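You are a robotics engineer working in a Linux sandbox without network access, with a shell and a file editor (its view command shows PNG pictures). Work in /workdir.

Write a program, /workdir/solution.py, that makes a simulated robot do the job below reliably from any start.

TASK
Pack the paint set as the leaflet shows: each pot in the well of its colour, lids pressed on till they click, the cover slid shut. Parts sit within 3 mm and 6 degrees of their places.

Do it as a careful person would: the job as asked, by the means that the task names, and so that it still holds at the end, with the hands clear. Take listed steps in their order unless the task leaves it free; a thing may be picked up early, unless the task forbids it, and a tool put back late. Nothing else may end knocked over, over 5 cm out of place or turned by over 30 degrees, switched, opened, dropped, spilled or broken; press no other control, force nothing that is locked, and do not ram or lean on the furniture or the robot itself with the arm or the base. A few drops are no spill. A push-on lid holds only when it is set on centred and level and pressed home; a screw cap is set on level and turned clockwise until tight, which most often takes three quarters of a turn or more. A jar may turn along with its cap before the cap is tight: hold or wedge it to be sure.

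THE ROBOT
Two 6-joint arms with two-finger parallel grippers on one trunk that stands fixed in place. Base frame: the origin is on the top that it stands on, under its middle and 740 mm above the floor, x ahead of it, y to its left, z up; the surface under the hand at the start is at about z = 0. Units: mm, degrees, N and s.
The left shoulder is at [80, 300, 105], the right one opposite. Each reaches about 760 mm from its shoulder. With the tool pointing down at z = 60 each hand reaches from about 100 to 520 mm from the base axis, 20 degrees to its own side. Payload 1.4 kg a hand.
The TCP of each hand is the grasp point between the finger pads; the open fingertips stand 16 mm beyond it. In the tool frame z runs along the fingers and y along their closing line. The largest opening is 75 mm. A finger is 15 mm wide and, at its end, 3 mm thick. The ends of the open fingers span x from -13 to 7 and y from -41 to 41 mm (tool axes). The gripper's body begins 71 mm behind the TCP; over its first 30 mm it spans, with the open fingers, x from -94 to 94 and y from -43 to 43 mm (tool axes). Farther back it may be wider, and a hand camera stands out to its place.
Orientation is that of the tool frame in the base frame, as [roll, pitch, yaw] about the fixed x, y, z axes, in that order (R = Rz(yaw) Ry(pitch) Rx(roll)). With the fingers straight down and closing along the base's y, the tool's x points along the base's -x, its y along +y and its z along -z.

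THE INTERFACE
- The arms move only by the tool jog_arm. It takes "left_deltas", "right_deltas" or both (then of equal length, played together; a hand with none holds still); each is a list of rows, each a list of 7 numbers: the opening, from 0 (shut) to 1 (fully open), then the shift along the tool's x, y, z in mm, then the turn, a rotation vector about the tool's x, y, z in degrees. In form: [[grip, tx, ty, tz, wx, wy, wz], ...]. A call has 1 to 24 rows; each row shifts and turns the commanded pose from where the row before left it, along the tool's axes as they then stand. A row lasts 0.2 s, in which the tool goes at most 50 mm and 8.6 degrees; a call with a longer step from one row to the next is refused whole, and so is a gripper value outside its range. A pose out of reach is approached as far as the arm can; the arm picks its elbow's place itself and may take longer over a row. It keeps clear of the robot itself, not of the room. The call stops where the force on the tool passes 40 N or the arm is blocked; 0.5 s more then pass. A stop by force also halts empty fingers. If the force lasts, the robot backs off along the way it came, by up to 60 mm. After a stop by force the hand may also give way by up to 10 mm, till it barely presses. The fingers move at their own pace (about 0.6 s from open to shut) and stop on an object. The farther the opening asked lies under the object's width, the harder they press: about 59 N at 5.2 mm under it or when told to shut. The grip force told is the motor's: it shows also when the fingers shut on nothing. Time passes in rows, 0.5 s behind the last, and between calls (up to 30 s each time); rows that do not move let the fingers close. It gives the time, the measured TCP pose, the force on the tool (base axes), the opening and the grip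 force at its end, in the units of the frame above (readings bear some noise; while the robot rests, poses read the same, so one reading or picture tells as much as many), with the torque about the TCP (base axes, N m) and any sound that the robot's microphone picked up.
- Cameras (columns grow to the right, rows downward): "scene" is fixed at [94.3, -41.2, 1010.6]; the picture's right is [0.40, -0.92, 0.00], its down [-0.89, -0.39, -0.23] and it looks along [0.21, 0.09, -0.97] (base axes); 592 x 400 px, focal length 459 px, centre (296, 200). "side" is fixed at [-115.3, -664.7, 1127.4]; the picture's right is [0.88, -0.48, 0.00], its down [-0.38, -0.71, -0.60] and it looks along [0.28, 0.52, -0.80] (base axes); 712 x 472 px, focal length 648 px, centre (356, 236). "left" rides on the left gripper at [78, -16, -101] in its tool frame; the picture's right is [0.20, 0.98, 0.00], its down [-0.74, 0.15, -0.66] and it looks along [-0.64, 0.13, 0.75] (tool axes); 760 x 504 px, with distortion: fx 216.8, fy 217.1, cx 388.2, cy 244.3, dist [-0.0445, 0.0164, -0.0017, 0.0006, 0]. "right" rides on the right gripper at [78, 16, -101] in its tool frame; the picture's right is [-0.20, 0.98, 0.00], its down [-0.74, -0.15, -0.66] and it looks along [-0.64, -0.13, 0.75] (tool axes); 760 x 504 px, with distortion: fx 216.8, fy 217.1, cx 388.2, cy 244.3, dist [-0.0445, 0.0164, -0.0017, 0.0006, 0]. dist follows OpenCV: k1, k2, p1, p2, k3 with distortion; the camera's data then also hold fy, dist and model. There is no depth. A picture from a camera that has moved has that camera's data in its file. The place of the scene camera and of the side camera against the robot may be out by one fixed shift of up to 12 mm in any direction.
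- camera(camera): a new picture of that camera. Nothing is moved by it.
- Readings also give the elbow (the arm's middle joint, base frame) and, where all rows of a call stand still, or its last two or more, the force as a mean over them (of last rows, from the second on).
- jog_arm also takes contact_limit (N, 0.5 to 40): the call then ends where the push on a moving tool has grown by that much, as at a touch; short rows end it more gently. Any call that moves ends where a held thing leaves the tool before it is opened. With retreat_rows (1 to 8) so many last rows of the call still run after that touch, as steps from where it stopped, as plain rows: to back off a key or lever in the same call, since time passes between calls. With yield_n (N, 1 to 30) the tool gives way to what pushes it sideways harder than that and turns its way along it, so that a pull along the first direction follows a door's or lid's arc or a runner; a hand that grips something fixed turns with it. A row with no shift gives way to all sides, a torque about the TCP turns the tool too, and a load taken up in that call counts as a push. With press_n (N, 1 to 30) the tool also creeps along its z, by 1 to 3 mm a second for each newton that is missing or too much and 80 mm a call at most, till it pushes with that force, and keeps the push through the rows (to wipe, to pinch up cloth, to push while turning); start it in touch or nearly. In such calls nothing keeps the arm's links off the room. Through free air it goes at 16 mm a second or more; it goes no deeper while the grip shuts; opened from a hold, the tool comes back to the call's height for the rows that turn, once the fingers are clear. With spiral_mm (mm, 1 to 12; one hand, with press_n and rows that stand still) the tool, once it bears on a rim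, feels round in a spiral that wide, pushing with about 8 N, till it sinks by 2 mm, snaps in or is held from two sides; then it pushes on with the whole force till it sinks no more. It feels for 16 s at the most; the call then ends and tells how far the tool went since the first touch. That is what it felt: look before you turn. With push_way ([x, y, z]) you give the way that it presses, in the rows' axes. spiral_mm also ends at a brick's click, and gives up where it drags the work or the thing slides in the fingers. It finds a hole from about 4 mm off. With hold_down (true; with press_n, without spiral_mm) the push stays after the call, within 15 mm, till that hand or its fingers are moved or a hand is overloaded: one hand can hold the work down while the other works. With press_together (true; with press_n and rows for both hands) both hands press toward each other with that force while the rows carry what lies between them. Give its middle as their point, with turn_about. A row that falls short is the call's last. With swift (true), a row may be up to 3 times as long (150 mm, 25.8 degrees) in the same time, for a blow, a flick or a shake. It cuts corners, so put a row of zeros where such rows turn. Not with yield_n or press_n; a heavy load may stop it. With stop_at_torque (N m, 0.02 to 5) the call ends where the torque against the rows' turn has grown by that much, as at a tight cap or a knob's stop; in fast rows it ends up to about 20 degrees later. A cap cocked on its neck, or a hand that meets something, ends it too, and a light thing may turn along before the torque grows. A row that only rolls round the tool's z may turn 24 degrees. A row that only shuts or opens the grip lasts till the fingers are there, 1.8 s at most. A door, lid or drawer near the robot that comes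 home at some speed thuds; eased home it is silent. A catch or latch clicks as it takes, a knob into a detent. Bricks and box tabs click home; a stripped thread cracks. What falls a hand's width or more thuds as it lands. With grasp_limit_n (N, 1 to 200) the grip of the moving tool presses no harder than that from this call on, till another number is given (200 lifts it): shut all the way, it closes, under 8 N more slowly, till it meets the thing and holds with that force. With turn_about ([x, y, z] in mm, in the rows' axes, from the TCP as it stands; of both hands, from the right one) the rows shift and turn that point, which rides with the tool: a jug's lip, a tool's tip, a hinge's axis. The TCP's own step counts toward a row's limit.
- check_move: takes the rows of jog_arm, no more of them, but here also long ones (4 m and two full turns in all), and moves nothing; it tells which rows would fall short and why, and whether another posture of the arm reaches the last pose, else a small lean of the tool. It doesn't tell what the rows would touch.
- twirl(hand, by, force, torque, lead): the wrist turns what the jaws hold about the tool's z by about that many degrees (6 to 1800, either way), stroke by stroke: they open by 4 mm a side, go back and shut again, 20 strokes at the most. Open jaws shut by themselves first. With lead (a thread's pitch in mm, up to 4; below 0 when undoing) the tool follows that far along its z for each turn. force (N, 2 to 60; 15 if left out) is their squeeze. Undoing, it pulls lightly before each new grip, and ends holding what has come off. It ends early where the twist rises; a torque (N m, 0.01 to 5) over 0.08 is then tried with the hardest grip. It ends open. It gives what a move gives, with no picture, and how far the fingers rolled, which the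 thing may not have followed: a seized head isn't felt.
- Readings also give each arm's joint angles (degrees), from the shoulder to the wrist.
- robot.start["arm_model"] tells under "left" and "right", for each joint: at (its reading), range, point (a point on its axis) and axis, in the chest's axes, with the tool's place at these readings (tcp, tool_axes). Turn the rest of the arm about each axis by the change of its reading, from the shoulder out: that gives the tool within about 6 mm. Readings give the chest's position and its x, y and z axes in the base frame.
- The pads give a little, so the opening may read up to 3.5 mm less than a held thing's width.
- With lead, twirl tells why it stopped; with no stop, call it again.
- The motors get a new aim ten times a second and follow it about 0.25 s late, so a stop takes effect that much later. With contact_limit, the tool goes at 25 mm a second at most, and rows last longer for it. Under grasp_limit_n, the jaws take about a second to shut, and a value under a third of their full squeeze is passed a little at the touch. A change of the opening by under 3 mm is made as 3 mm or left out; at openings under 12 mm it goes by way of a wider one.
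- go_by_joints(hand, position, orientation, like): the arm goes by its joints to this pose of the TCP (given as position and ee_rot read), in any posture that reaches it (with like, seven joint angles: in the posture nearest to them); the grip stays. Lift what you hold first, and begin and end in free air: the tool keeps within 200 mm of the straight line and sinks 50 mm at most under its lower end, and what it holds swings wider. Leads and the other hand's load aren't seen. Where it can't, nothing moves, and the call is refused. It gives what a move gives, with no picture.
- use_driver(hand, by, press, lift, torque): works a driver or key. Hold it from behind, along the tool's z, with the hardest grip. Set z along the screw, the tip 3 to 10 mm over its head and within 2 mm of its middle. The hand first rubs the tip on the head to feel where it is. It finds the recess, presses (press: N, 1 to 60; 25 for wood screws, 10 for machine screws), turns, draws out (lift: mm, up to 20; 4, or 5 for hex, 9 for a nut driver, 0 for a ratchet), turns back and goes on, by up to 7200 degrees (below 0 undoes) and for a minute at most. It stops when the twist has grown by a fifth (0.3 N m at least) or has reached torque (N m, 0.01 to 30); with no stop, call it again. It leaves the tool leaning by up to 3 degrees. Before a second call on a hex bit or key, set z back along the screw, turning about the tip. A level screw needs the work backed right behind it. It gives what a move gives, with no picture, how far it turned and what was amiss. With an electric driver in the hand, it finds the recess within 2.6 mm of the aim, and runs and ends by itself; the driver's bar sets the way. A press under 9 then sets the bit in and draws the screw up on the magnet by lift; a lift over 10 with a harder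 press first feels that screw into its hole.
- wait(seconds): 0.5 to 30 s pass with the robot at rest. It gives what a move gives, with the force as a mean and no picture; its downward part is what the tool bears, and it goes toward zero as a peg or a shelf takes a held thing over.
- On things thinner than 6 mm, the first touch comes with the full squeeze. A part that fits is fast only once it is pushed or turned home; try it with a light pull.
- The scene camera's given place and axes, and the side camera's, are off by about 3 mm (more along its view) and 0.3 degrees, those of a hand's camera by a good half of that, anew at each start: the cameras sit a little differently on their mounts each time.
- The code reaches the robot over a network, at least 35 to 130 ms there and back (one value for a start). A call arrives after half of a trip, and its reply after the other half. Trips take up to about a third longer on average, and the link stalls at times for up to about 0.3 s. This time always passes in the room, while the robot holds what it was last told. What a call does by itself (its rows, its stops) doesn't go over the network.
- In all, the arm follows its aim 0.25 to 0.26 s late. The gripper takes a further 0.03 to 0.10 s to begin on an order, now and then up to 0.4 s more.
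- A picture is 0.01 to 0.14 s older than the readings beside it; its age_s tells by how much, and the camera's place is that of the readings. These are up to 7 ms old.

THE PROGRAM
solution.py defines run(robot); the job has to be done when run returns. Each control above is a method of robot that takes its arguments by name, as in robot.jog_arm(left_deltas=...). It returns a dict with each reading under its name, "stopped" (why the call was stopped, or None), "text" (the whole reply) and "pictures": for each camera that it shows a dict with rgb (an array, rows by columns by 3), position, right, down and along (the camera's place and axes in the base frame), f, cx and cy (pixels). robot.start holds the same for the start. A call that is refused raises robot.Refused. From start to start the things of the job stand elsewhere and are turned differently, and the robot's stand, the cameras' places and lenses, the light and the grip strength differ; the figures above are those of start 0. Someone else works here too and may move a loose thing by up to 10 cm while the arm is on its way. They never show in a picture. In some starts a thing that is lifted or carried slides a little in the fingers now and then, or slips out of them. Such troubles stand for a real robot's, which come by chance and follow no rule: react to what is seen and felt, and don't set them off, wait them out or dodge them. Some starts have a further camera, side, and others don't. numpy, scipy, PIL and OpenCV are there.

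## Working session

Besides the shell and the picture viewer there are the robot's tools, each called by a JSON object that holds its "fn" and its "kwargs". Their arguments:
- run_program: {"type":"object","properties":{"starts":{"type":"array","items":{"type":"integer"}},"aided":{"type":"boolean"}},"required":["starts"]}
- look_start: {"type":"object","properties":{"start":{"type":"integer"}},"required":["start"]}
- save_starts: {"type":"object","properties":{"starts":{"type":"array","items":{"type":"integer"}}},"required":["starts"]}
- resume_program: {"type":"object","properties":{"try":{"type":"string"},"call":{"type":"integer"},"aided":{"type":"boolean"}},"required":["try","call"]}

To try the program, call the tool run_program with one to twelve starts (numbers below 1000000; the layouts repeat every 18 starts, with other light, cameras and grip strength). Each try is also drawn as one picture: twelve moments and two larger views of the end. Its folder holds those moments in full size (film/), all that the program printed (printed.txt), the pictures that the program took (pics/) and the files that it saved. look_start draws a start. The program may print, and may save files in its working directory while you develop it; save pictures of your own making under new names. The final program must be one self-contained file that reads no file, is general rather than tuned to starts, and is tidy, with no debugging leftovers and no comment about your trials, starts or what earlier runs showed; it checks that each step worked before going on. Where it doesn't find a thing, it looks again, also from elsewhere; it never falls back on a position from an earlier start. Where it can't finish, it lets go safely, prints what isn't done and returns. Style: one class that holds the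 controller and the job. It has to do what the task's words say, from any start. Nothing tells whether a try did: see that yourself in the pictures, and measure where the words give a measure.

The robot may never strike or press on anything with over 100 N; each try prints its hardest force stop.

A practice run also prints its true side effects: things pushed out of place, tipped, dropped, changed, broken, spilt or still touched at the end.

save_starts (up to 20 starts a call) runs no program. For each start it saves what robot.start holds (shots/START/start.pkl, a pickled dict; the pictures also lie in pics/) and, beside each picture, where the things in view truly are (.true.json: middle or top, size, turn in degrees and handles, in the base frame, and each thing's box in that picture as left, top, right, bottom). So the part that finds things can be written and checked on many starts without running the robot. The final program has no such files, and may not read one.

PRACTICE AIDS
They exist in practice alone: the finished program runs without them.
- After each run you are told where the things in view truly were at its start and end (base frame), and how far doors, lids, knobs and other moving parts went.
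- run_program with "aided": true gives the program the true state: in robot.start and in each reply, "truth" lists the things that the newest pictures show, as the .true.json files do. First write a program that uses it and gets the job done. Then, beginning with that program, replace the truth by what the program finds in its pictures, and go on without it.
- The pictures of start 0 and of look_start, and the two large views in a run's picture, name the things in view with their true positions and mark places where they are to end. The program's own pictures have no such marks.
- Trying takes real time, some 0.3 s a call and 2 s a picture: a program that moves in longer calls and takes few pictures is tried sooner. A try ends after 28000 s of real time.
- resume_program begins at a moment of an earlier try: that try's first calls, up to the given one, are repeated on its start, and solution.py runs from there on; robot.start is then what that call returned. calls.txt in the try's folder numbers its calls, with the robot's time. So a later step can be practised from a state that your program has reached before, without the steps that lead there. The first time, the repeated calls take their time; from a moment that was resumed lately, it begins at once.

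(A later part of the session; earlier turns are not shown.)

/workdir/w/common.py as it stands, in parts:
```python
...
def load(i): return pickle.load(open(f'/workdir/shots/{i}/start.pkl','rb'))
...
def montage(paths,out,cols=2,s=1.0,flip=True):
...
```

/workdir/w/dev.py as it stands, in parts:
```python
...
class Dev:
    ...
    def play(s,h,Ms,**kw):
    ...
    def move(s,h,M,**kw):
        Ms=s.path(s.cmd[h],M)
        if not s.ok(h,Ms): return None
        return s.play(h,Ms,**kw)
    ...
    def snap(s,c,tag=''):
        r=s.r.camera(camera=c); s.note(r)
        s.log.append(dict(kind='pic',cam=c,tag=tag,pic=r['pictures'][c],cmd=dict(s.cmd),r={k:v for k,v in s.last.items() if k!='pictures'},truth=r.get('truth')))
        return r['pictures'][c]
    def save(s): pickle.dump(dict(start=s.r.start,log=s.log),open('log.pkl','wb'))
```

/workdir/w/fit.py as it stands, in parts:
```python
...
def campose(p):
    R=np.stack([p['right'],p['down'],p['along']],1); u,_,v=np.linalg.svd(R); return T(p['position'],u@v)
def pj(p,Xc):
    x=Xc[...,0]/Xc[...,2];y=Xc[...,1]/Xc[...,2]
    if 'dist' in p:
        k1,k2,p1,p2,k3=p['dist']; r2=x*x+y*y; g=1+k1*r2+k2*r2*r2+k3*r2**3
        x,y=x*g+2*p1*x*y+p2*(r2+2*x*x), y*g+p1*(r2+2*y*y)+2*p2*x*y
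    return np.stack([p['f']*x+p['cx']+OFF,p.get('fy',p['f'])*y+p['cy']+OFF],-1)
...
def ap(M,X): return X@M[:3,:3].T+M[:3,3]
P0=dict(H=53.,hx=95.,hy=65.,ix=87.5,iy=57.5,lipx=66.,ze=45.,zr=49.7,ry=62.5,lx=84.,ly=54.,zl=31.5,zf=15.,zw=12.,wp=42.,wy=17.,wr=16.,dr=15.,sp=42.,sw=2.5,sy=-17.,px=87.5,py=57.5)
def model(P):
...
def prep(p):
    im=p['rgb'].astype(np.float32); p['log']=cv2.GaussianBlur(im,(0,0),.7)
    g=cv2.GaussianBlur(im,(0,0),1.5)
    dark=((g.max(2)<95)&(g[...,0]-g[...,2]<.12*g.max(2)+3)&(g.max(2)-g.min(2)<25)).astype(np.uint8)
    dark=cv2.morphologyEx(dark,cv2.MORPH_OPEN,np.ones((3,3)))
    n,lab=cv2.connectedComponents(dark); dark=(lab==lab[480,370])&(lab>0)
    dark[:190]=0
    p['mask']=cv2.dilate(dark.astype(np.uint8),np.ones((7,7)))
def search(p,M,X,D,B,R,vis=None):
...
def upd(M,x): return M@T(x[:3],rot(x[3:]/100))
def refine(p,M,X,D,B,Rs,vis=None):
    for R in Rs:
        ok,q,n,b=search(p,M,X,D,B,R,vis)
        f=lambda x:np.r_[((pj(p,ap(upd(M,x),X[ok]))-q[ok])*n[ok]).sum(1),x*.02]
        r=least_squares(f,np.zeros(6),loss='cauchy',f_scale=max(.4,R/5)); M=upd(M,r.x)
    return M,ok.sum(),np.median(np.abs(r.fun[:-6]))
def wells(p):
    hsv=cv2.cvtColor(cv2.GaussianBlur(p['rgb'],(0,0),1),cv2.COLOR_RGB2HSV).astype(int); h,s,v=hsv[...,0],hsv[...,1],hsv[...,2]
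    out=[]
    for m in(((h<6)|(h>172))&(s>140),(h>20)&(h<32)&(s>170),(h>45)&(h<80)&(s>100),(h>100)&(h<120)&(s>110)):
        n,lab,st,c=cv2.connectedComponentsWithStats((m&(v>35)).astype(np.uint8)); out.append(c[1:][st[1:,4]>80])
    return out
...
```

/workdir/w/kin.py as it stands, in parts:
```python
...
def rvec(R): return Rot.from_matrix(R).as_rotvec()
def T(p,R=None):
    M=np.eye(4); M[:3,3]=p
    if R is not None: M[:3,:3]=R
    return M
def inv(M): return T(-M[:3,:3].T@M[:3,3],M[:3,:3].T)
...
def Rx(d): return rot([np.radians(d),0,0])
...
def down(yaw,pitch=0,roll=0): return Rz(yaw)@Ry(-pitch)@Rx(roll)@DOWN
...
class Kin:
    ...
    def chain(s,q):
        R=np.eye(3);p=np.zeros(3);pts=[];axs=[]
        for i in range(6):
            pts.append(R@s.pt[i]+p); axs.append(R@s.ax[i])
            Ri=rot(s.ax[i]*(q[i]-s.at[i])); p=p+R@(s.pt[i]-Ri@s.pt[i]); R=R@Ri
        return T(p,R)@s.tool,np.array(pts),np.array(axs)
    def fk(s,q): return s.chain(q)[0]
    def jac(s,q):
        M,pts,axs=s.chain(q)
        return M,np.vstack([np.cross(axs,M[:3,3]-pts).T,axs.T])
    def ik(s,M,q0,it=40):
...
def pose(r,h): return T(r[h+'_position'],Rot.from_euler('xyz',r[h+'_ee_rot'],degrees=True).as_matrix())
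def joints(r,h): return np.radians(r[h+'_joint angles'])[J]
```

View /workdir/w/m.png

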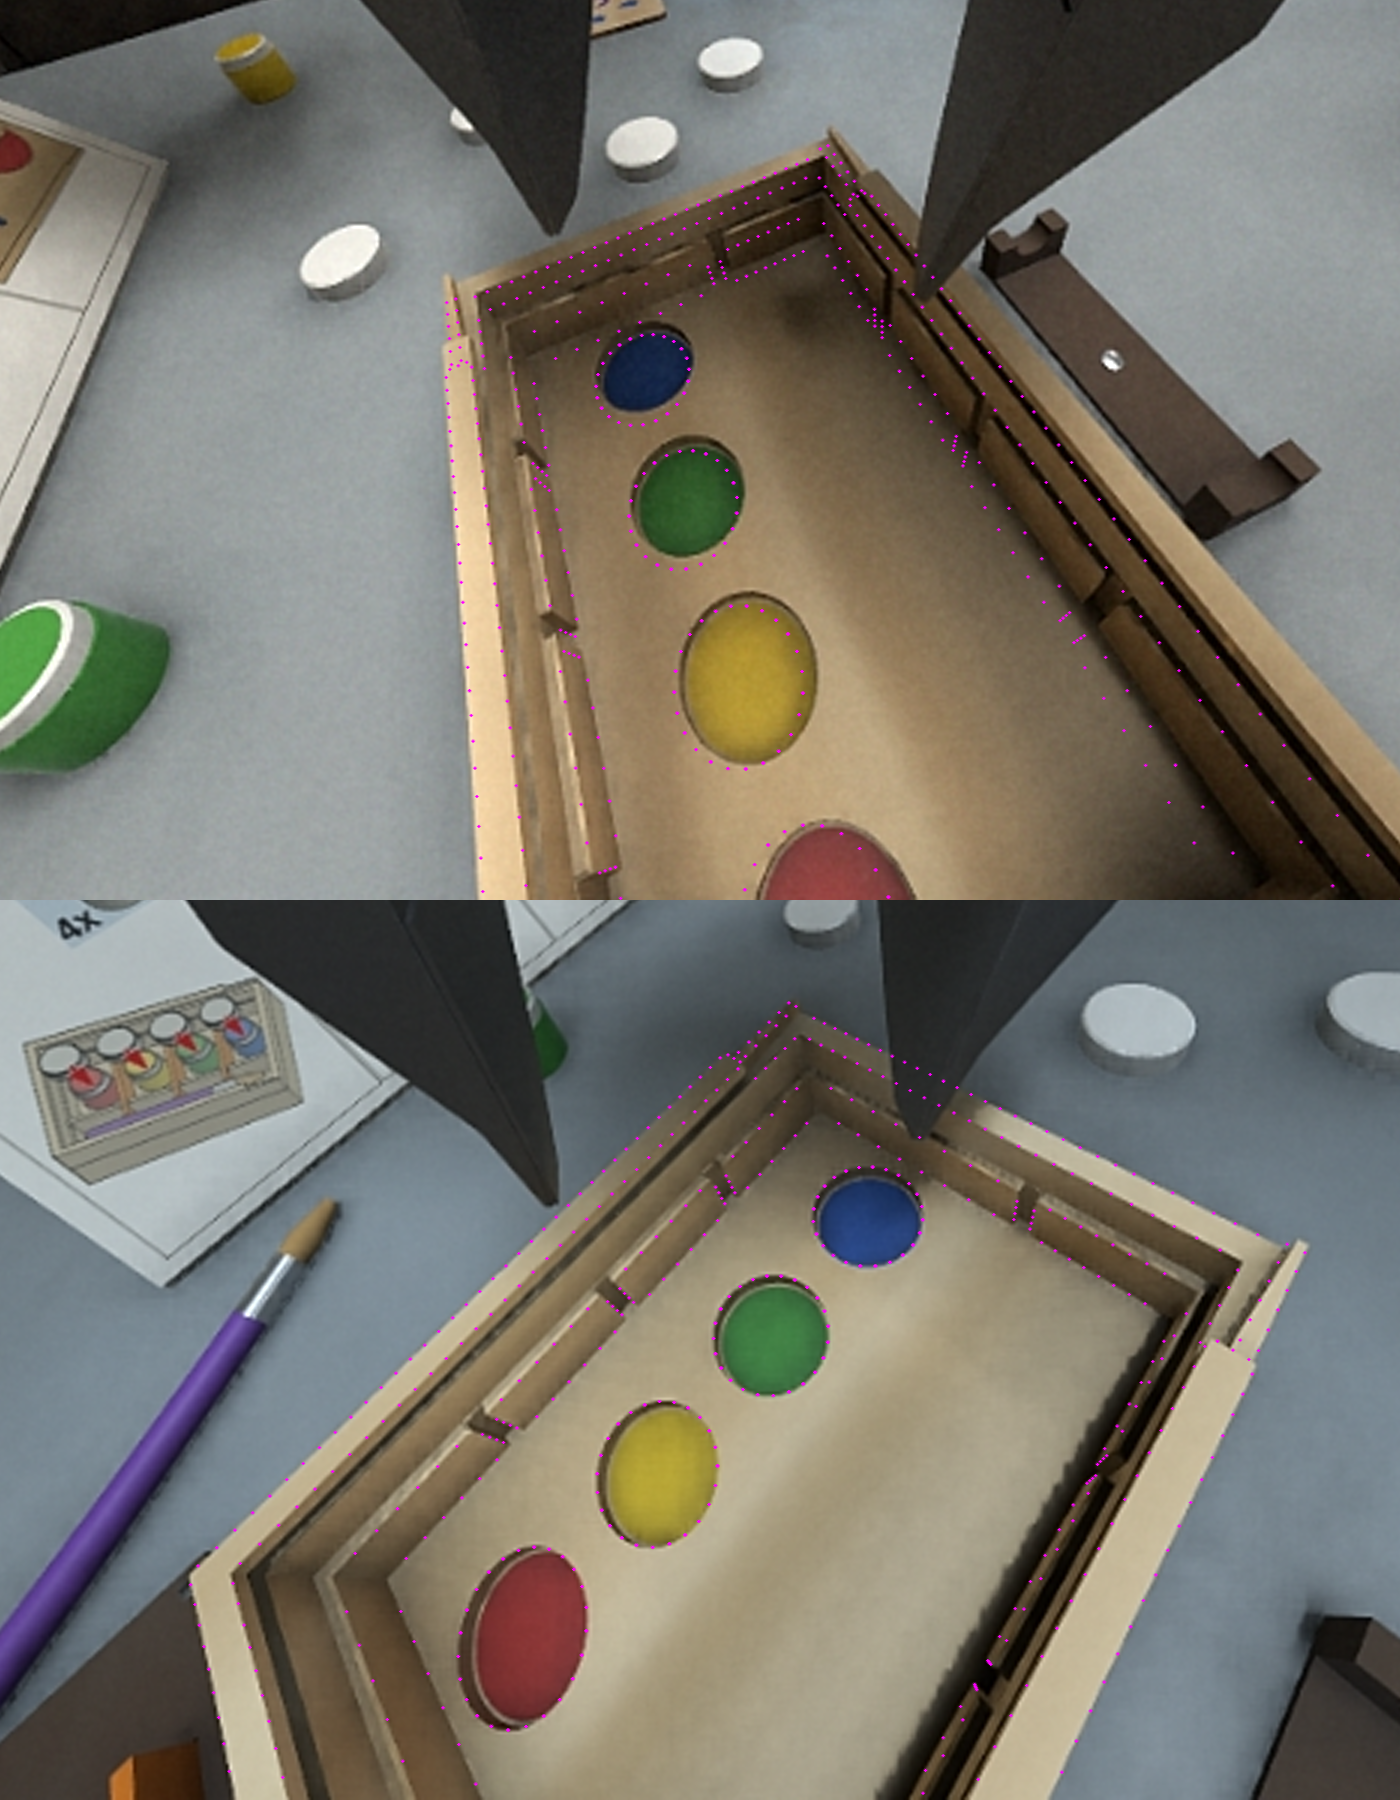

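```bash
cd /workdir/w; sed -i 's/^P0=.*/P0=dict(H=53.,hx=95.,hy=65.,ix=87.85,iy=57.8,lipx=66.,ze=44.,zr=49.1,ry=62.1,lx=84.9,ly=54.9,zl=29.,zf=10.1,zw=10.1,wp=43.,wy=20.,wr=15.7,dr=15.7,sp=43.,sw=2.3,sy=-16.,px=87.8,py=57.75)/' fit.py
cat > f4.py <<'E'
from fit import *
import warnings; warnings.simplefilter('ignore')
V=pickle.load(open('views.pkl','rb'))
tag,X,D,B=model(P0); keep=~np.isin(tag,['disc','raili']); X=X[keep];D=D[keep];tag=tag[keep]
rng=np.random.default_rng(0)
def score(p,M):
    ok,q,n,b=search(p,M,X,D,B,2); r=((pj(p,ap(M,X))-q)*n).sum(1); return (ok&(np.abs(r)<.5)).sum(),ok.sum()
for v in V:
    p=v['p']; prep(p); best=(0,0,None)
    M=inv(campose(p))@v['Wc']; W=np.array([[(k-1.5)*43,20,8] for k in range(4)]); u=pj(p,ap(M,W)); ws=wells(p); idx=[];q=[]
    for k in range(4):
        if len(ws[k]):
            d=np.linalg.norm(ws[k]-u[k],axis=1)
            if d.min()<60: idx.append(k); q.append(ws[k][d.argmin()])
    if idx:
        r=least_squares(lambda x:np.r_[(pj(p,ap(upd(M,x),W[idx]))-np.array(q)).ravel(),x*.3],np.zeros(6),loss='cauchy',f_scale=3); M=upd(M,r.x)
    for t in range(10):
        M0=v['M'] if t==0 else M@T([0,20,8],Rx(rng.normal()*3*(t>1)))@T([0,-20,-8])
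        M1,n,med=refine(p,M0,X,D,B,[8,5,3,2,2]); s,n=score(p,M1)
        if s>best[0]: best=(s,n,M1)
        if s>.8*n and t>0: break
    v['s'],v['n'],v['M']=best; p.pop('log');p.pop('mask')
print([round(v['s']/v['n'],2) for v in V])
pickle.dump(V,open('views3.pkl','wb'))
E
python3 f4.py
cat > f5.py <<'E'
from fit import *
np.set_printoptions(suppress=True,linewidth=200)
V=pickle.load(open('views3.pkl','rb'))
for st in (16,7,11,8):
  S=pickle.load(open(f'/workdir/runs/004_start{st}/log.pkl','rb'))['start']
  for h in('left','right'):
    vs=[v for v in V if v['st']==st and v['cam']==h and v['s']>.72*v['n']]
    if not vs: continue
    k=Kin(S,h)
    for v in vs:
        v['tcp']=pose(v['r'],h); v['q'],g=k.ik(v['tcp'],joints(v['r'],h)); v['mount']=inv(v['tcp'])@campose(v['p'])
    mount=vs[0]['mount']
    print(st,h,len(vs),'ikdiff',np.abs([np.degrees(v['q']-joints(v['r'],h)) for v in vs]).max(0).round(2),'mount',np.mean([v['mount'][:3,3] for v in vs],0).round(2))
    def f(x):
        out=[]
        for v in vs:
            true=upd(v['Wc'],[x[6],x[7],0,0,0,x[8]])@inv(v['M'])@inv(upd(mount,x[9:15]))
            F=k.fk(v['q']+np.radians(x[:6])); out.append(np.r_[true[:3,3]-F[:3,3],np.degrees(rvec(true[:3,:3]@F[:3,:3].T))*3])
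        return np.r_[np.ravel(out),x[:6]*.1,x[6:9]*3,x[9:12]*1,x[12:15]*4]
    r=least_squares(f,np.zeros(15)); e=r.fun[:-15].reshape(-1,6)/[1,1,1,3,3,3]; e0=f(np.zeros(15))[:-15].reshape(-1,6)/[1,1,1,3,3,3]
    print('  raw mean',e0.mean(0).round(1),'sd',e0.std(0).round(1)); print('  off',r.x[:6].round(2),'case',r.x[6:9].round(1),'mount',r.x[9:].round(1),'rms',e.std(0).round(2))
E
python3 f5.py
```

```text
[np.float64(0.41), np.float64(0.91), np.float64(0.94), np.float64(0.9), np.float64(0.87), np.float64(0.91), np.float64(0.89), np.float64(0.47), np.float64(0.88), np.float64(0.9), np.float64(0.93), np.float64(0.93), np.float64(0.95), np.float64(0.97), np.float64(0.86), np.float64(0.93), np.float64(0.97), np.float64(0.63), np.float64(0.88), np.float64(0.9), np.float64(0.92), np.float64(0.93), np.float64(0.85), np.float64(0.93), np.float64(0.98), np.float64(0.92), np.float64(0.89), np.float64(0.95), np.float64(0.98), np.float64(0.94), np.float64(0.98), np.float64(0.52), np.float64(0.95), np.float64(0.42), np.float64(0.86), np.float64(0.89), np.float64(0.98), np.float64(0.83), np.float64(0.86), np.float64(0.9), np.float64(0.92), np.float64(0.96), np.float64(0.96), np.float64(0.57), np.float64(0.96), np.float64(0.97), np.float64(0.9), np.float64(0.96), np.float64(0.95), np.float64(0.92), np.float64(0.91), np.float64(0.86), np.float64(0.84), np.float64(0.94), np.float64(0.89), np.float64(0.85), np.float64(0.81), np.float64(0.85), np.float64(0.89), np.float64(0.9), np.float64(0.88), np.float64(0.87), np.float64(0.94), np.float64(0.81), np.float64(0.93), np.float64(0.81), np.float64(0.94), np.float64(0.94), np.float64(0.85), np.float64(0.9), np.float64(0.94), np.float64(0.94), np.float64(0.91), np.float64(0.92), np.float64(0.92), np.float64(0.9), np.float64(0.83), np.float64(0.76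), np.float64(0.81), np.float64(0.87), np.float64(0.95), np.float64(0.84), np.float64(0.83), np.float64(0.85), np.float64(0.79), np.float64(0.91), np.float64(0.87), np.float64(0.96), np.float64(0.94), np.float64(0.85), np.float64(0.84), np.float64(0.49), np.float64(0.93), np.float64(0.79), np.float64(0.87), np.float64(0.83), np.float64(0.96), np.float64(0.91), np.float64(0.83), np.float64(0.98), np.float64(0.96), np.float64(0.89), np.float64(0.92), np.float64(0.94), np.float64(0.97), np.float64(0.92), np.float64(0.9), np.float64(0.92), np.float64(0.93), np.float64(0.87), np.float64(0.88), np.float64(0.94), np.float64(0.91), np.float64(0.96), np.float64(0.94), np.float64(0.88), np.float64(0.96), np.float64(0.88), np.float64(0.91), np.float64(0.95), np.float64(0.96), np.float64(0.87), np.float64(0.86), np.float64(0.84), np.float64(0.83), np.float64(0.87), np.float64(0.91), np.float64(0.84), np.float64(0.86), np.float64(0.89), np.float64(0.87), np.float64(0.82), np.float64(0.89), np.float64(0.8), np.float64(0.89), np.float64(0.81), np.float64(0.86), np.float64(0.89), np.float64(0.5), np.float64(0.84), np.float64(0.86), np.float64(0.83), np.float64(0.89), np.float64(0.91), np.float64(0.96), np.float64(0.8), np.float64(0.94), np.float64(0.86), np.float64(0.88), np.float64(0.86), np.float64(0.89), np.float64(0.88), np.float64(0.89), np.float64(0.93), np.float64(0.93), np.float64(0.93), np.float64(0.94), np.float64(0.87), np.float64(0.93), np.float64(0.93), np.float64(0.86), np.float64(0.93), np.float64(0.86), np.float64(0.89), np.float64(0.86), np.float64(0.96), np.float64(0.9), np.float64(0.85)]
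16 left 21 ikdiff [0.09 0.23 0.46 0.21 0.06 0.11] mount [  77.47  -16.4  -100.32]Traceback (most recent call last):
  File "/workdir/w/f5.py", line 20, in <module>
    r=least_squares(f,np.zeros(15)); e=r.fun[:-15].reshape(-1,6)/[1,1,1,3,3,3]; e0=f(np.zeros(15))[:-15].reshape(-1,6)/[1,1,1,3,3,3]
    return func(*args, **kwargs)
    vector_fun = VectorFunction(
        fun_wrapped,
    ...<6 lines>...
        workers=workers
    )
    self._update_fun()
    ~~~~~~~~~~~~~~~~^^
    self.f = self.fun_wrapped(xp_copy(self.x))
             ~~~~~~~~~~~~~~~~^^^^^^^^^^^^^^^^^
    return np.atleast_1d(self.fun(x))
                         ~~~~~~~~^^^
    return self.f(x, *self.args, **self.kwargs)
           ~~~~~~^^^^^^^^^^^^^^^^^^^^^^^^^^^^^^
  File "/workdir/w/f5.py", line 17, in f
    true=upd(v['Wc'],[x[6],x[7],0,0,0,x[8]])@inv(v['M'])@inv(upd(mount,x[9:15]))
         ~~~^^^^^^^^^^^^^^^^^^^^^^^^^^^^^^^^
  File "/workdir/w/fit.py", line 76, in upd
    def upd(M,x): return M@T(x[:3],rot(x[3:]/100))
                                       ~~~~~^~~~
TypeError: unsupported operand type(s) for /: 'list' and 'int'
```

```bash
cd /workdir/w; sed -i 's|^def upd.*|def upd(M,x): return M@T(x[:3],rot(np.asarray(x[3:])/100))|' fit.py; python3 f5.py 2>&1 | tail -30
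```

```text
16 left 21 ikdiff [0.09 0.23 0.46 0.21 0.06 0.11] mount [  77.47  -16.4  -100.32]
  raw mean [-3.5 -5.8 -2.  -0.8 -1.6  0.3] sd [1.7 2.3 1.1 0.4 0.3 0.2]
  off [ 1.2  -0.67  1.62 -2.43  0.73  0.7 ] case [ 0.5  0.7 -1. ] mount [ 1.2  1.2  1.  -0.2  0.1 -0. ] rms [0.85 1.03 1.52 0.2  0.2  0.21]
16 right 21 ikdiff [0.07 0.12 0.14 0.1  0.1  0.1 ] mount [  77.42   15.77 -101.97]
  raw mean [  6.4 -13.4  -7.1  -4.9   1.8   2.3] sd [2.7 2.  2.5 0.4 0.7 0.3]
  off [-1.22  2.95 -2.48  4.24  2.38 -2.64] case [ 0.8 -1.4 -1.7] mount [ 2.   0.1 -1.6  0.2  0.3  0.1] rms [1.25 1.9  2.18 0.15 0.22 0.18]
7 right 24 ikdiff [0.07 0.09 0.14 0.1  0.08 0.1 ] mount [  77.42   15.83 -101.94]
  raw mean [ 0.9  6.3 -3.7  3.9  1.7 -4.5] sd [5.9 5.2 4.  1.1 1.2 0.5]
  off [-0.58  1.82 -1.56  2.34 -2.94  3.98] case [-0.8 -2.4  0.4] mount [-1.6 -5.3 -1.4  0.8 -0.3 -0.1] rms [1.31 2.   2.43 0.18 0.24 0.21]
11 left 23 ikdiff [0.06 0.39 0.77 0.38 0.1  0.08] mount [  78.21  -16.59 -100.68]
  raw mean [ 8.   6.  -4.6  4.2 -2.1 -1.2] sd [2.9 3.4 4.9 0.7 0.6 0.3]
  off [ 0.13  2.76 -3.86  3.67  3.29 -2.15] case [-0.4 -0.3  0.1] mount [ 1.3 -0.4 -1.   0.4 -0.  -0.1] rms [1.39 2.01 3.6  0.73 0.31 0.24]
11 right 24 ikdiff [0.07 0.1  0.14 0.11 0.09 0.09] mount [  77.52   16.45 -101.95]
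  raw mean [-2.1  3.6 -2.7  1.5 -1.3 -1.6] sd [1.  0.7 1.7 0.3 0.5 0.3]
  off [ 0.41 -1.32  2.3  -2.89 -0.52  1.66] case [-0.4  0.9  0.6] mount [-0.7  0.2 -0.5  0.1  0.   0.1] rms [0.71 0.8  1.58 0.17 0.14 0.23]
8 left 23 ikdiff [0.1  0.11 0.22 0.17 0.1  0.1 ] mount [  77.48  -15.89 -100.56]
  raw mean [ -6.6 -11.7   0.3  -1.9  -2.9   0.6] sd [1.4 1.  1.6 0.5 0.4 0.3]
  off [ 2.15 -1.36  2.41 -4.15  1.71  1.65] case [ 0.3  0.8 -1.2] mount [ 1.1 -0.  -0.5  0.3  0.2  0.1] rms [0.88 1.   1.64 0.2  0.22 0.23]
8 right 24 ikdiff [0.08 0.08 0.2  0.14 0.1  0.1 ] mount [  77.44   16.02 -101.55]
  raw mean [-2.1  0.5  1.5  0.4 -0.8 -1.1] sd [1.8 1.5 0.9 0.1 0.3 0.2]
  off [ 0.47 -0.78  1.08 -1.21  0.36  0.87] case [-0.2  0.5  1. ] mount [-2.2  1.  -1.7  0.2  0.   0.3] rms [0.64 0.88 1.32 0.18 0.15 0.22]
```

```bash
cd /workdir/w; cat > f6.py <<'E'
from fit import *
np.set_printoptions(suppress=True,linewidth=200)
V=pickle.load(open('views3.pkl','rb'))
for st,h in ((16,'left'),(16,'right'),(7,'right'),(11,'right'),(8,'left'),(8,'right')):
    L=pickle.load(open(f'/workdir/runs/004_start{st}/log.pkl','rb')); S=L['start']
    k=Kin(S,h); vs=[v for v in V if v['st']==st and v['cam']==h]; qp=None
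    for v in vs:
        v['tcp']=pose(v['r'],h); v['q'],g=k.ik(v['tcp'],joints(v['r'],h)); v['mount']=inv(v['tcp'])@campose(v['p'])
        v['qc'],g=k.ik(v['cmd'][h],v['q']); v['dq']=v['q']-qp if qp is not None else np.zeros(6); qp=v['q']
    vs=[v for v in vs[1:] if v['s']>.72*v['n']]
    mount=vs[0]['mount']
    print(st,h)
    lag=np.degrees([v['qc']-v['q'] for v in vs]); sg=np.sign([v['dq'] for v in vs])
    for j in range(6):
        A=np.c_[np.ones(len(vs)),sg[:,j]]; c=np.linalg.lstsq(A,lag[:,j],rcond=None)[0]; print('  J%d lag %.2f +-%.2f res %.2f'%(j+1,*c,(lag[:,j]-A@c).std()),end=';')
    print()
    for use in ('bl','lag','grav','geo','geo+bl','geo+lag+grav+bl'):
      def f(x):
        out=[]; kk=Kin(S,h)
        if 'geo' in use: kk.pt=kk.pt+x[33:51].reshape(6,3)
        for v in vs:
            true=upd(v['Wc'],[x[6],x[7],0,0,0,x[8]])@inv(v['M'])@inv(upd(mount,x[9:15]))
            d=x[:6].copy(); _,pts,axs=k.chain(v['q'])
            if 'bl' in use: d+=x[15:21]*np.sign(v['dq'])
            if 'lag' in use: d+=x[21:27]*np.degrees(v['qc']-v['q'])
            if 'grav' in use: d+=x[27:33]*np.einsum('ij,ij->i',np.cross(pts[5]*.7+.3*v['tcp'][:3,3]-pts,[0,0,-1]),axs)/300
            F=kk.fk(v['q']+np.radians(d)); out.append(np.r_[true[:3,3]-F[:3,3],np.degrees(rvec(true[:3,:3]@F[:3,:3].T))*3])
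        return np.r_[np.ravel(out),x[:6]*.1,x[6:9]*3,x[9:12]*1,x[12:15]*4,x[15:33]*.3,x[33:]*.3]
      r=least_squares(f,np.zeros(51)); e=r.fun[:-51].reshape(-1,6)/[1,1,1,3,3,3]
      print('  ',use,e.std(0).round(2),*[r.x[a:b].round(2) for n,a,b in(('bl',15,21),('lag',21,27),('grav',27,33)) if n in use])
E
python3 f6.py 2>&1 | tail -50
```

```text
16 left
  J1 lag 0.04 +-0.23 res 0.09;  J2 lag -0.02 +-0.93 res 0.18;  J3 lag -0.09 +-0.67 res 0.36;  J4 lag -0.08 +-0.53 res 0.23;  J5 lag 0.00 +-0.35 res 0.23;  J6 lag 0.05 +-0.52 res 0.13;
   bl [0.62 0.89 1.5  0.2  0.18 0.11] [-0.1  -0.04 -0.11 -0.07 -0.11 -0.07]
   lag [0.66 0.94 1.53 0.2  0.17 0.11] [-0.38 -0.01 -0.09 -0.12 -0.29 -0.13]
   grav [0.8  1.02 1.08 0.28 0.16 0.21] [-0.    1.31 -0.62  0.7   3.21  0.98]
   geo [0.76 0.58 0.98 0.16 0.15 0.21]
   geo+bl [0.25 0.35 0.98 0.11 0.12 0.1 ] [-0.14 -0.05 -0.03 -0.07 -0.08 -0.05]
   geo+lag+grav+bl [0.23 0.32 0.95 0.11 0.11 0.09] [-0.16  0.08  0.01  0.03 -0.03 -0.17] [ 0.07 -0.15 -0.07 -0.15 -0.07  0.22] [ 0.    0.31  1.02 -0.04  1.28  0.2 ]
16 right
  J1 lag -0.03 +-0.19 res 0.17;  J2 lag -0.03 +-0.71 res 0.28;  J3 lag -0.18 +-0.43 res 0.41;  J4 lag 0.19 +-0.39 res 0.33;  J5 lag 0.08 +-0.49 res 0.22;  J6 lag -0.05 +-0.53 res 0.16;
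   bl [1.33 1.45 1.74 0.2  0.23 0.12] [-0.2  -0.09  0.18 -0.03 -0.05 -0.03]
   lag [1.4  1.67 1.66 0.21 0.23 0.12] [-0.55 -0.18  0.25  0.07 -0.02 -0.22]
   grav [1.16 2.01 1.07 0.23 0.26 0.18] [ 0.   -2.55  2.9  -0.96 -4.2   0.64]
   geo [0.68 0.94 0.99 0.12 0.17 0.19]
   geo+bl [0.58 0.61 0.95 0.1  0.13 0.1 ] [-0.15 -0.06  0.01 -0.08 -0.07 -0.06]
   geo+lag+grav+bl [0.54 0.63 0.81 0.12 0.14 0.1 ] [-0.16  0.04 -0.03 -0.08 -0.05 -0.02] [ 0.09 -0.12  0.13  0.09 -0.05 -0.07] [-0.   -0.68  1.38 -0.45 -0.75  0.71]
7 right
  J1 lag -0.04 +-0.27 res 0.14;  J2 lag -0.06 +-0.65 res 0.19;  J3 lag -0.12 +-0.61 res 0.19;  J4 lag 0.07 +-0.44 res 0.35;  J5 lag 0.04 +-0.46 res 0.19;  J6 lag 0.05 +-0.53 res 0.18;
   bl [1.05 1.45 2.   0.17 0.24 0.18] [-0.32 -0.18  0.17 -0.08 -0.03  0.  ]
   lag [1.04 1.72 2.15 0.18 0.24 0.2 ] [-0.97 -0.19  0.23 -0.   -0.18 -0.03]
   grav [1.18 1.95 1.06 0.28 0.27 0.21] [-0.   -2.25  4.8  -2.3  -4.77 -0.88]
   geo [0.61 0.84 0.49 0.2  0.24 0.21]
   geo+bl [0.48 0.43 0.4  0.16 0.17 0.09] [-0.22 -0.1   0.03 -0.1  -0.09 -0.04]
   geo+lag+grav+bl [0.47 0.36 0.36 0.11 0.16 0.08] [-0.31 -0.14 -0.01 -0.06 -0.13 -0.18] [ 0.32  0.08  0.02 -0.03 -0.04  0.25] [-0.   -0.17  2.   -0.38 -2.97 -0.8 ]
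11 right
  J1 lag -0.10 +-0.20 res 0.14;  J2 lag 0.01 +-0.73 res 0.24;  J3 lag -0.35 +-0.66 res 0.29;  J4 lag 0.16 +-0.59 res 0.26;  J5 lag 0.07 +-0.44 res 0.36;  J6 lag -0.18 +-0.39 res 0.15;
   bl [0.53 0.82 1.54 0.17 0.13 0.13] [-0.07  0.   -0.09 -0.09 -0.09 -0.13]
   lag [0.55 0.77 1.53 0.15 0.13 0.14] [-0.36 -0.04 -0.18 -0.17 -0.16 -0.22]
   grav [0.71 0.74 0.79 0.22 0.13 0.23] [ 0.    1.91 -1.64  2.69  3.18  0.1 ]
   geo [0.61 0.5  0.77 0.15 0.13 0.23]
   geo+bl [0.35 0.42 0.8  0.11 0.1  0.13] [-0.12 -0.04 -0.03 -0.08 -0.08 -0.1 ]
   geo+lag+grav+bl [0.28 0.35 0.74 0.1  0.07 0.12] [-0.04 -0.1  -0.04 -0.09 -0.04 -0.18] [-0.37  0.08  0.02 -0.01 -0.1   0.23] [-0.    1.43 -0.95  2.26 -0.32 -0.15]
8 left
  J1 lag -0.08 +-0.25 res 0.08;  J2 lag -0.08 +-0.79 res 0.15;  J3 lag -0.06 +-0.41 res 0.29;  J4 lag 0.04 +-0.32 res 0.21;  J5 lag -0.07 +-0.33 res 0.18;  J6 lag -0.06 +-0.40 res 0.13;
   bl [0.62 0.81 1.67 0.21 0.19 0.11] [-0.09 -0.03 -0.12 -0.08 -0.07 -0.03]
   lag [0.59 0.84 1.67 0.21 0.18 0.11] [-0.37 -0.01 -0.19 -0.17 -0.24 -0.1 ]
   grav [0.85 0.85 1.09 0.27 0.21 0.18] [ 0.    1.82 -0.7   0.19  0.76  0.98]
   geo [0.76 0.41 0.97 0.16 0.17 0.19]
   geo+bl [0.31 0.33 0.9  0.13 0.14 0.1 ] [-0.14 -0.07 -0.05 -0.04 -0.08 -0.04]
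   geo+lag+grav+bl [0.27 0.33 0.89 0.13 0.15 0.09] [-0.04 -0.07 -0.04 -0.05  0.    0.12] [-0.43 -0.01 -0.    0.02 -0.26 -0.39] [ 0.    0.92  1.19 -0.62 -0.46  0.  ]
8 right
  J1 lag -0.04 +-0.24 res 0.08;  J2 lag -0.09 +-0.74 res 0.36;  J3 lag -0.09 +-0.56 res 0.38;  J4 lag 0.07 +-0.71 res 0.19;  J5 lag -0.06 +-0.34 res 0.12;  J6 lag -0.01 +-0.55 res 0.13;
   bl [0.41 0.8  1.31 0.19 0.12 0.09] [-0.1   0.04 -0.05 -0.13 -0.08 -0.12]
   lag [0.41 0.76 1.23 0.19 0.13 0.09] [-0.39  0.07 -0.12 -0.2  -0.21 -0.22]
   grav [0.49 0.8  1.12 0.19 0.15 0.21] [ 0.    1.2  -0.48  2.97  2.14  1.81]
   geo [0.47 0.59 0.96 0.13 0.15 0.22]
   geo+bl [0.3  0.38 0.94 0.12 0.1  0.08] [-0.14  0.01  0.04 -0.04 -0.09 -0.08]
   geo+lag+grav+bl [0.22 0.37 0.77 0.11 0.1  0.09] [-0.09 -0.11  0.08 -0.1   0.05 -0.08] [-0.19  0.14 -0.06  0.12 -0.32 -0.02] [0.   0.53 1.6  0.48 0.76 0.1 ]
```

```bash
cd /workdir/w; cat > f7.py <<'E'
from fit import *
np.set_printoptions(suppress=True,linewidth=200)
for st,h in ((16,'left'),(16,'right'),(7,'right'),(8,'left'),(8,'right')):
    L=pickle.load(open(f'/workdir/runs/004_start{st}/log.pkl','rb')); k=Kin(L['start'],h); lag=[];tau=[]
    for e in L['log']:
        if e['kind']=='move' and e['h']==h:
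            r=e['r']; q,g=k.ik(pose(r,h),joints(r,h)); qc,g=k.ik(e['cmd'],q); M,Jm=k.jac(q)
            tau.append(Jm[:3].T@np.array(r[h+'_force'])/1000+Jm[3:].T@np.array(r[h+'_wrist_torque'])); lag.append(qc-q)
    lag=np.array(lag);tau=np.array(tau); print(st,h,end=' ')
    for j in range(6):
        A=np.c_[np.ones(len(lag)),lag[:,j]]; c=np.linalg.lstsq(A,tau[:,j],rcond=None)[0]; print('J%d %.2f k=%.1f res %.2f;'%(j+1,*c,(tau[:,j]-A@c).std()),end=' ')
    print()
E
python3 f7.py
cat > f8.py <<'E'
from fit import *
V=pickle.load(open('views3.pkl','rb')); V=[v for v in V if v['s']>.88*v['n']]
tag,X,D,B=model(P0)
def avg(O,U,Vv,w,h,s,cond):
    u,v_=np.meshgrid((np.arange(int(w*s))+.5)/s,(np.arange(int(h*s))+.5)/s); Xg=np.array(O,float)+u[...,None]*np.array(U,float)+v_[...,None]*np.array(Vv,float)
    ims=[]
    for v in V:
        eye=inv(v['M'])[:3,3]; c=Xg[Xg.shape[0]//2,Xg.shape[1]//2]
        if not cond(eye-c): continue
        q=pj(v['p'],ap(v['M'],Xg)).astype(np.float32)
        if q.min()<0 or q[...,0].max()>759 or q[...,1].max()>503: continue
        im=cv2.remap(v['p']['rgb'],q[...,0],q[...,1],cv2.INTER_CUBIC).astype(float)
        if im.mean()<70 or im[...,0].mean()<1.2*im[...,2].mean(): continue
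        ims.append(im/im.mean()*120)
    print(len(ims)); im=np.median(ims,0); im=(im-im.min())/(im.max()-im.min())*255; im=im.astype(np.uint8)
    for k in range(0,int(h),2): im[k*s,:12]=255
    for k in range(0,int(w),2): im[:12,k*s]=255
    return im
a=avg((-10,55,36),(1,0,0),(0,0,-1),20,30,18,lambda d:d[1]<-50 and abs(d[0])<40)
b=avg((-10,64,30),(1,0,0),(0,-1,0),20,30,18,lambda d:d[1]<-20 and abs(d[0])<40)
c=avg((85,-26,36),(0,1,0),(0,0,-1),20,30,18,lambda d:d[0]<-50 and abs(d[1])<50)
d=avg((0,40,10),(1,0,0),(0,-1,0),40,40,13,lambda d:d[1]<-40 and abs(d[0])<60)
montage([a,b,c,d],'m.png',4,flip=False,s=.75)
E
python3 f8.py
```

```text
16 left J1 -0.03 k=-26.8 res 0.53; J2 0.28 k=53.6 res 0.59; J3 0.03 k=-121.0 res 1.68; J4 0.15 k=90.6 res 1.59; J5 0.02 k=0.0 res 0.12; J6 0.02 k=-5.7 res 0.26; 
16 right J1 -0.01 k=-20.1 res 0.43; J2 0.40 k=34.5 res 0.56; J3 0.12 k=-109.9 res 1.43; J4 0.14 k=58.1 res 1.27; J5 0.03 k=-5.6 res 0.12; J6 -0.00 k=-10.4 res 0.20; 
7 right J1 -0.02 k=-30.6 res 0.33; J2 0.09 k=31.2 res 0.36; J3 0.23 k=-145.2 res 0.76; J4 0.04 k=53.2 res 0.99; J5 -0.01 k=-6.7 res 0.21; J6 -0.02 k=-1.0 res 0.16; 
8 left J1 -0.14 k=-54.5 res 0.48; J2 0.45 k=38.8 res 0.67; J3 0.41 k=-174.0 res 1.50; J4 0.28 k=106.5 res 1.50; J5 0.03 k=2.7 res 0.10; J6 -0.03 k=-7.6 res 0.28; 
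8 right J1 -0.08 k=-55.9 res 0.31; J2 0.25 k=38.5 res 0.40; J3 -0.05 k=-124.9 res 0.85; J4 0.12 k=45.4 res 1.03; J5 0.02 k=5.9 res 0.13; J6 -0.01 k=-6.3 res 0.17; 
59
64
43
56
```

View /workdir/w/m.png

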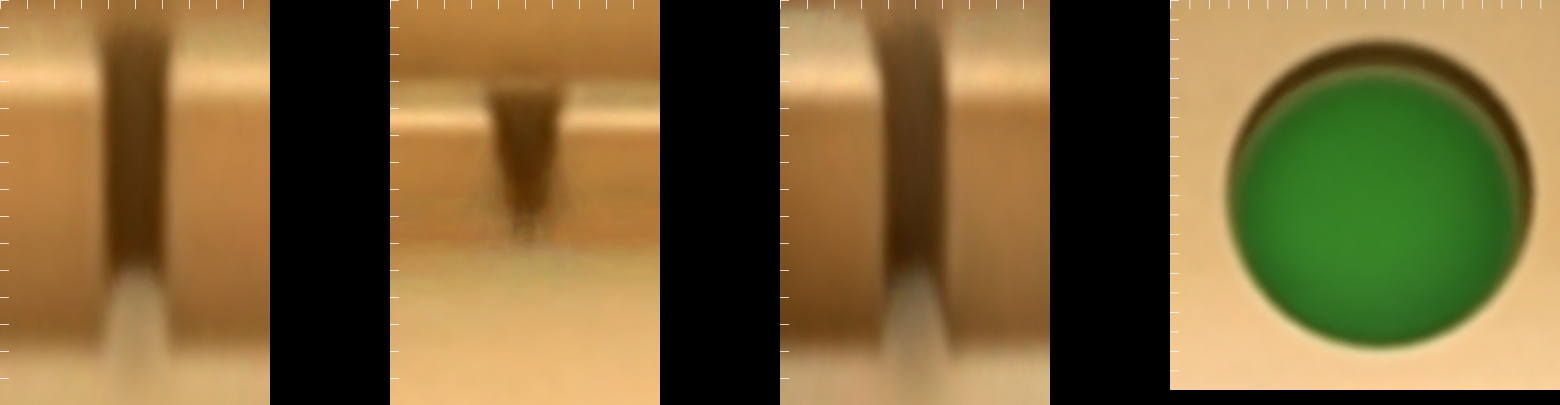

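```bash
cd /workdir/w; cat > exp3.py <<'E'
def run(robot):
    np.set_printoptions(suppress=True,linewidth=200,precision=2)
    d=Dev(robot); h='right'; k=d.k[h]
    def q(): return k.ik(pose(d.last,h),joints(d.last,h))[0]
    def qc(): return k.ik(d.cmd[h],q())[0]
    def show(t): print(t,round(d.last['clock'],1),d.last[h+'_position'],'lag',np.degrees(qc()-q()),'F',d.last[h+'_force'],d.last[h+'_wrist_torque'],d.last['stopped'])
    A=T([400,-200,80],down(20)); d.move(h,A); show('arr')
    for i in range(3): d.last=robot.wait(seconds=1); show('wait')
    for ax,sg in ((2,-1),(0,1),(1,1),(1,-1)):
        for i in range(7):
            A=T(np.eye(3)[ax]*sg*1.)@A; d.play(h,[A]); show(f'step{ax}{sg}')
    # dither
    for amp in (1.,1.5):
      for rep in range(2):
        A=T([400+10*rep,-200+15*rep,70+5*amp],down(20+10*rep)); d.move(h,A); show('arr'); q0=qc()
        db=np.radians([.25,.8,.65,.5,.45,.5])*amp
        Ms=[]
        for a in (2,-1.7,1.5,-1.3,1.15,-1,0): Ms+=[k.fk(q0+a*db)]*2
        d.play(h,Ms); show('dith'); print('   err',pose(d.last,h)[:3,3]-A[:3,3])
    d.g[h]=0
    A=T([400,-200,30],down(20)); d.move(h,A); show('arr')
    for i in range(12):
        A=T([0,0,-5])@A; d.play(h,[A]); show('down %.0f'%A[2,3])
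    d.snap(h)
    d.move(h,T([400,-200,40],down(20))); show('up')
    r=robot.jog_arm(right_deltas=[[0,0,0,40,0,0,0]],contact_limit=5); d.last=r; print(r['text'][-300:]); show('contact')
    r=robot.jog_arm(right_deltas=[[0,0,0,0,0,0,0]]*3); d.last=r; show('still')
    r=robot.jog_arm(right_deltas=[[0,0,0,0,0,0,0]]*20,press_n=20); d.last=r; print(r['text'][-300:]); show('press')
    r=robot.jog_arm(right_deltas=[[0,0,0,0,0,0,0]]*3); d.last=r; show('still')
    r=robot.jog_arm(right_deltas=[[0,0,0,-40,0,0,0]]); d.last=r; show('back')
    d.save()
E
cat kin.py dev.py exp3.py > ../solution.py
```

```text
(no output)
```

{"fn": "run_program", "kwargs": {"starts": [12], "aided": true}}

```text
start 12: the program crashed; ended at 39 s after 38 calls; force stops 0; side effects: none; picture: runs/005_start12/film.png
truly, at the start (base frame, mm): paint case middle [298.0, 76.0, 26.0], turned -84.0 degrees; long divider middle [300.0, 312.0, 14.0], turned 0.0 degrees; short divider middle [300.0, 277.0, 14.0], turned 0.0 degrees; short divider middle [300.0, 242.0, 14.0], turned 0.0 degrees; short divider middle [300.0, 207.0, 14.0], turned 0.0 degrees; paint pot middle [480.0, -97.0, 16.0], turned -177.0 degrees; paint pot middle [142.0, 193.0, 16.0], turned 157.0 degrees; paint pot middle [52.0, 110.0, 16.0], turned -88.0 degrees; paint pot middle [90.0, -102.0, 16.0], turned -45.0 degrees; chunky brush middle [473.0, 148.0, 6.0], turned -85.0 degrees; sliding cover middle [337.0, -264.0, 10.0], turned -111.0 degrees; pot lid middle [101.0, 13.0, 6.0], turned 39.0 degrees; pot lid middle [402.0, -104.0, 6.0], turned 25.0 degrees; pot lid middle [210.0, -92.0, 6.0], turned 16.0 degrees; pot lid middle [413.0, -21.0, 6.0], turned 68.0 degrees; umbrella piece middle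 [363.0, -506.0, 141.0], turned -70.0 degrees
truly, at the end (base frame, mm): paint case middle [298.0, 76.0, 26.0], turned -84.0 degrees; long divider middle [300.0, 312.0, 14.0], turned 0.0 degrees; short divider middle [300.0, 277.0, 14.0], turned 0.0 degrees; short divider middle [300.0, 242.0, 14.0], turned 0.0 degrees; short divider middle [300.0, 207.0, 14.0], turned 0.0 degrees; paint pot middle [480.0, -97.0, 16.0], turned -177.0 degrees; paint pot middle [142.0, 193.0, 16.0], turned 157.0 degrees; paint pot middle [52.0, 110.0, 16.0], turned -88.0 degrees; paint pot middle [90.0, -102.0, 16.0], turned -45.0 degrees; chunky brush middle [473.0, 148.0, 6.0], turned -85.0 degrees; sliding cover middle [337.0, -264.0, 10.0], turned -111.0 degrees; pot lid middle [101.0, 13.0, 6.0], turned 39.0 degrees; pot lid middle [402.0, -104.0, 6.0], turned 25.0 degrees; pot lid middle [210.0, -92.0, 6.0], turned 16.0 degrees; pot lid middle [413.0, -21.0, 6.0], turned 68.0 degrees; roof plate middle [325.0, 505.0, 15.0], turned -90.0 degrees
 22.4 [405.1, -194.9, 75.5] lag [ 0.25  0.83 -0.65  0.09  0.51  0.25] F [-3.6, -1.7, -1.4] [0.04, 0.0, 0.02] None
step11 23.2 [404.9, -194.5, 75.8] lag [ 0.31  0.92 -0.73  0.08  0.51  0.41] F [-5.1, -2.2, -1.1] [0.05, -0.03, 0.08] None
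step1-1 24.0 [405.0, -194.5, 75.8] lag [ 0.18  0.83 -0.58  0.03  0.51  0.28] F [-3.8, -1.5, 0.1] [0.07, 0.03, 0.06] None
step1-1 24.8 [405.2, -194.8, 75.8] lag [ 0.1   0.83 -0.57  0.11  0.52  0.2 ] F [-2.2, -0.8, 0.2] [0.06, 0.02, 0.05] None
step1-1 25.6 [405.4, -195.3, 75.7] lag [ 0.05  0.75 -0.46  0.09  0.52  0.05] F [-1.8, -1.1, 0.5] [0.04, 0.03, 0.04] None
step1-1 26.4 [405.6, -195.6, 75.6] lag [-0.03  0.65 -0.34  0.06  0.52 -0.03] F [-0.9, -0.1, 0.7] [0.05, 0.03, -0.02] None
step1-1 27.2 [406.0, -196.1, 75.4] lag [-0.07  0.52 -0.18  0.03  0.52 -0.17] F [-1.7, 0.8, 0.6] [0.05, 0.03, -0.04] None
step1-1 28.0 [406.0, -196.2, 75.5] lag [-0.2   0.46 -0.07 -0.02  0.52 -0.3 ] F [-0.9, 1.3, 0.7] [0.05, 0.05, -0.05] None
step1-1 28.8 [405.9, -196.2, 75.4] lag [-0.34  0.41 -0.02 -0.02  0.52 -0.44] F [-1.0, -0.6, 0.4] [0.05, 0.04, -0.03] None
arr 29.6 [399.1, -198.0, 70.5] lag [-0.08 -1.17  0.54 -0.5   0.54 -0.18] F [5.4, 1.7, 0.6] [0.05, 0.09, -0.01] None
dith 33.1 [400.6, -199.1, 75.2] lag [-0.07  0.    0.07  0.12  0.11  0.13] F [2.5, 1.2, 1.0] [0.01, 0.05, -0.03] None
   err [0.6 0.9 0.2]
arr 34.1 [411.5, -185.6, 76.6] lag [ 0.26  0.21  0.12  0.16  0.09 -0.44] F [-9.5, -4.5, -3.0] [0.1, -0.08, 0.0] None
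dith 37.5 [410.2, -184.7, 74.3] lag [-0.04 -0.08 -0.04  0.12 -0.    0.06] F [1.0, 0.2, -0.8] [0.0, -0.04, -0.01] None
   err [ 0.2  0.3 -0.7]
arr 38.5 [399.9, -199.4, 73.3] lag [-0.13 -1.11  0.54 -0.43  0.04  0.37] F [6.0, 1.4, 0.4] [0.0, 0.02, 0.05] None
Traceback (most recent call last):
  File "solution.py", line 120, in run
    d.play(h,Ms); show('dith'); print('   err',pose(d.last,h)[:3,3]-A[:3,3])
    ~~~~~~^^^^^^
  File "solution.py", line 76, in play
    s.last=s.r.jog_arm(**{h+'_deltas':rows},**kw); s.cmd[h]=A
           ~~~~~~~~~~~^^^^^^^^^^^^^^^^^^^^^^^^^^^
Refused: row 3 steps farther than a row can; nothing moved
```

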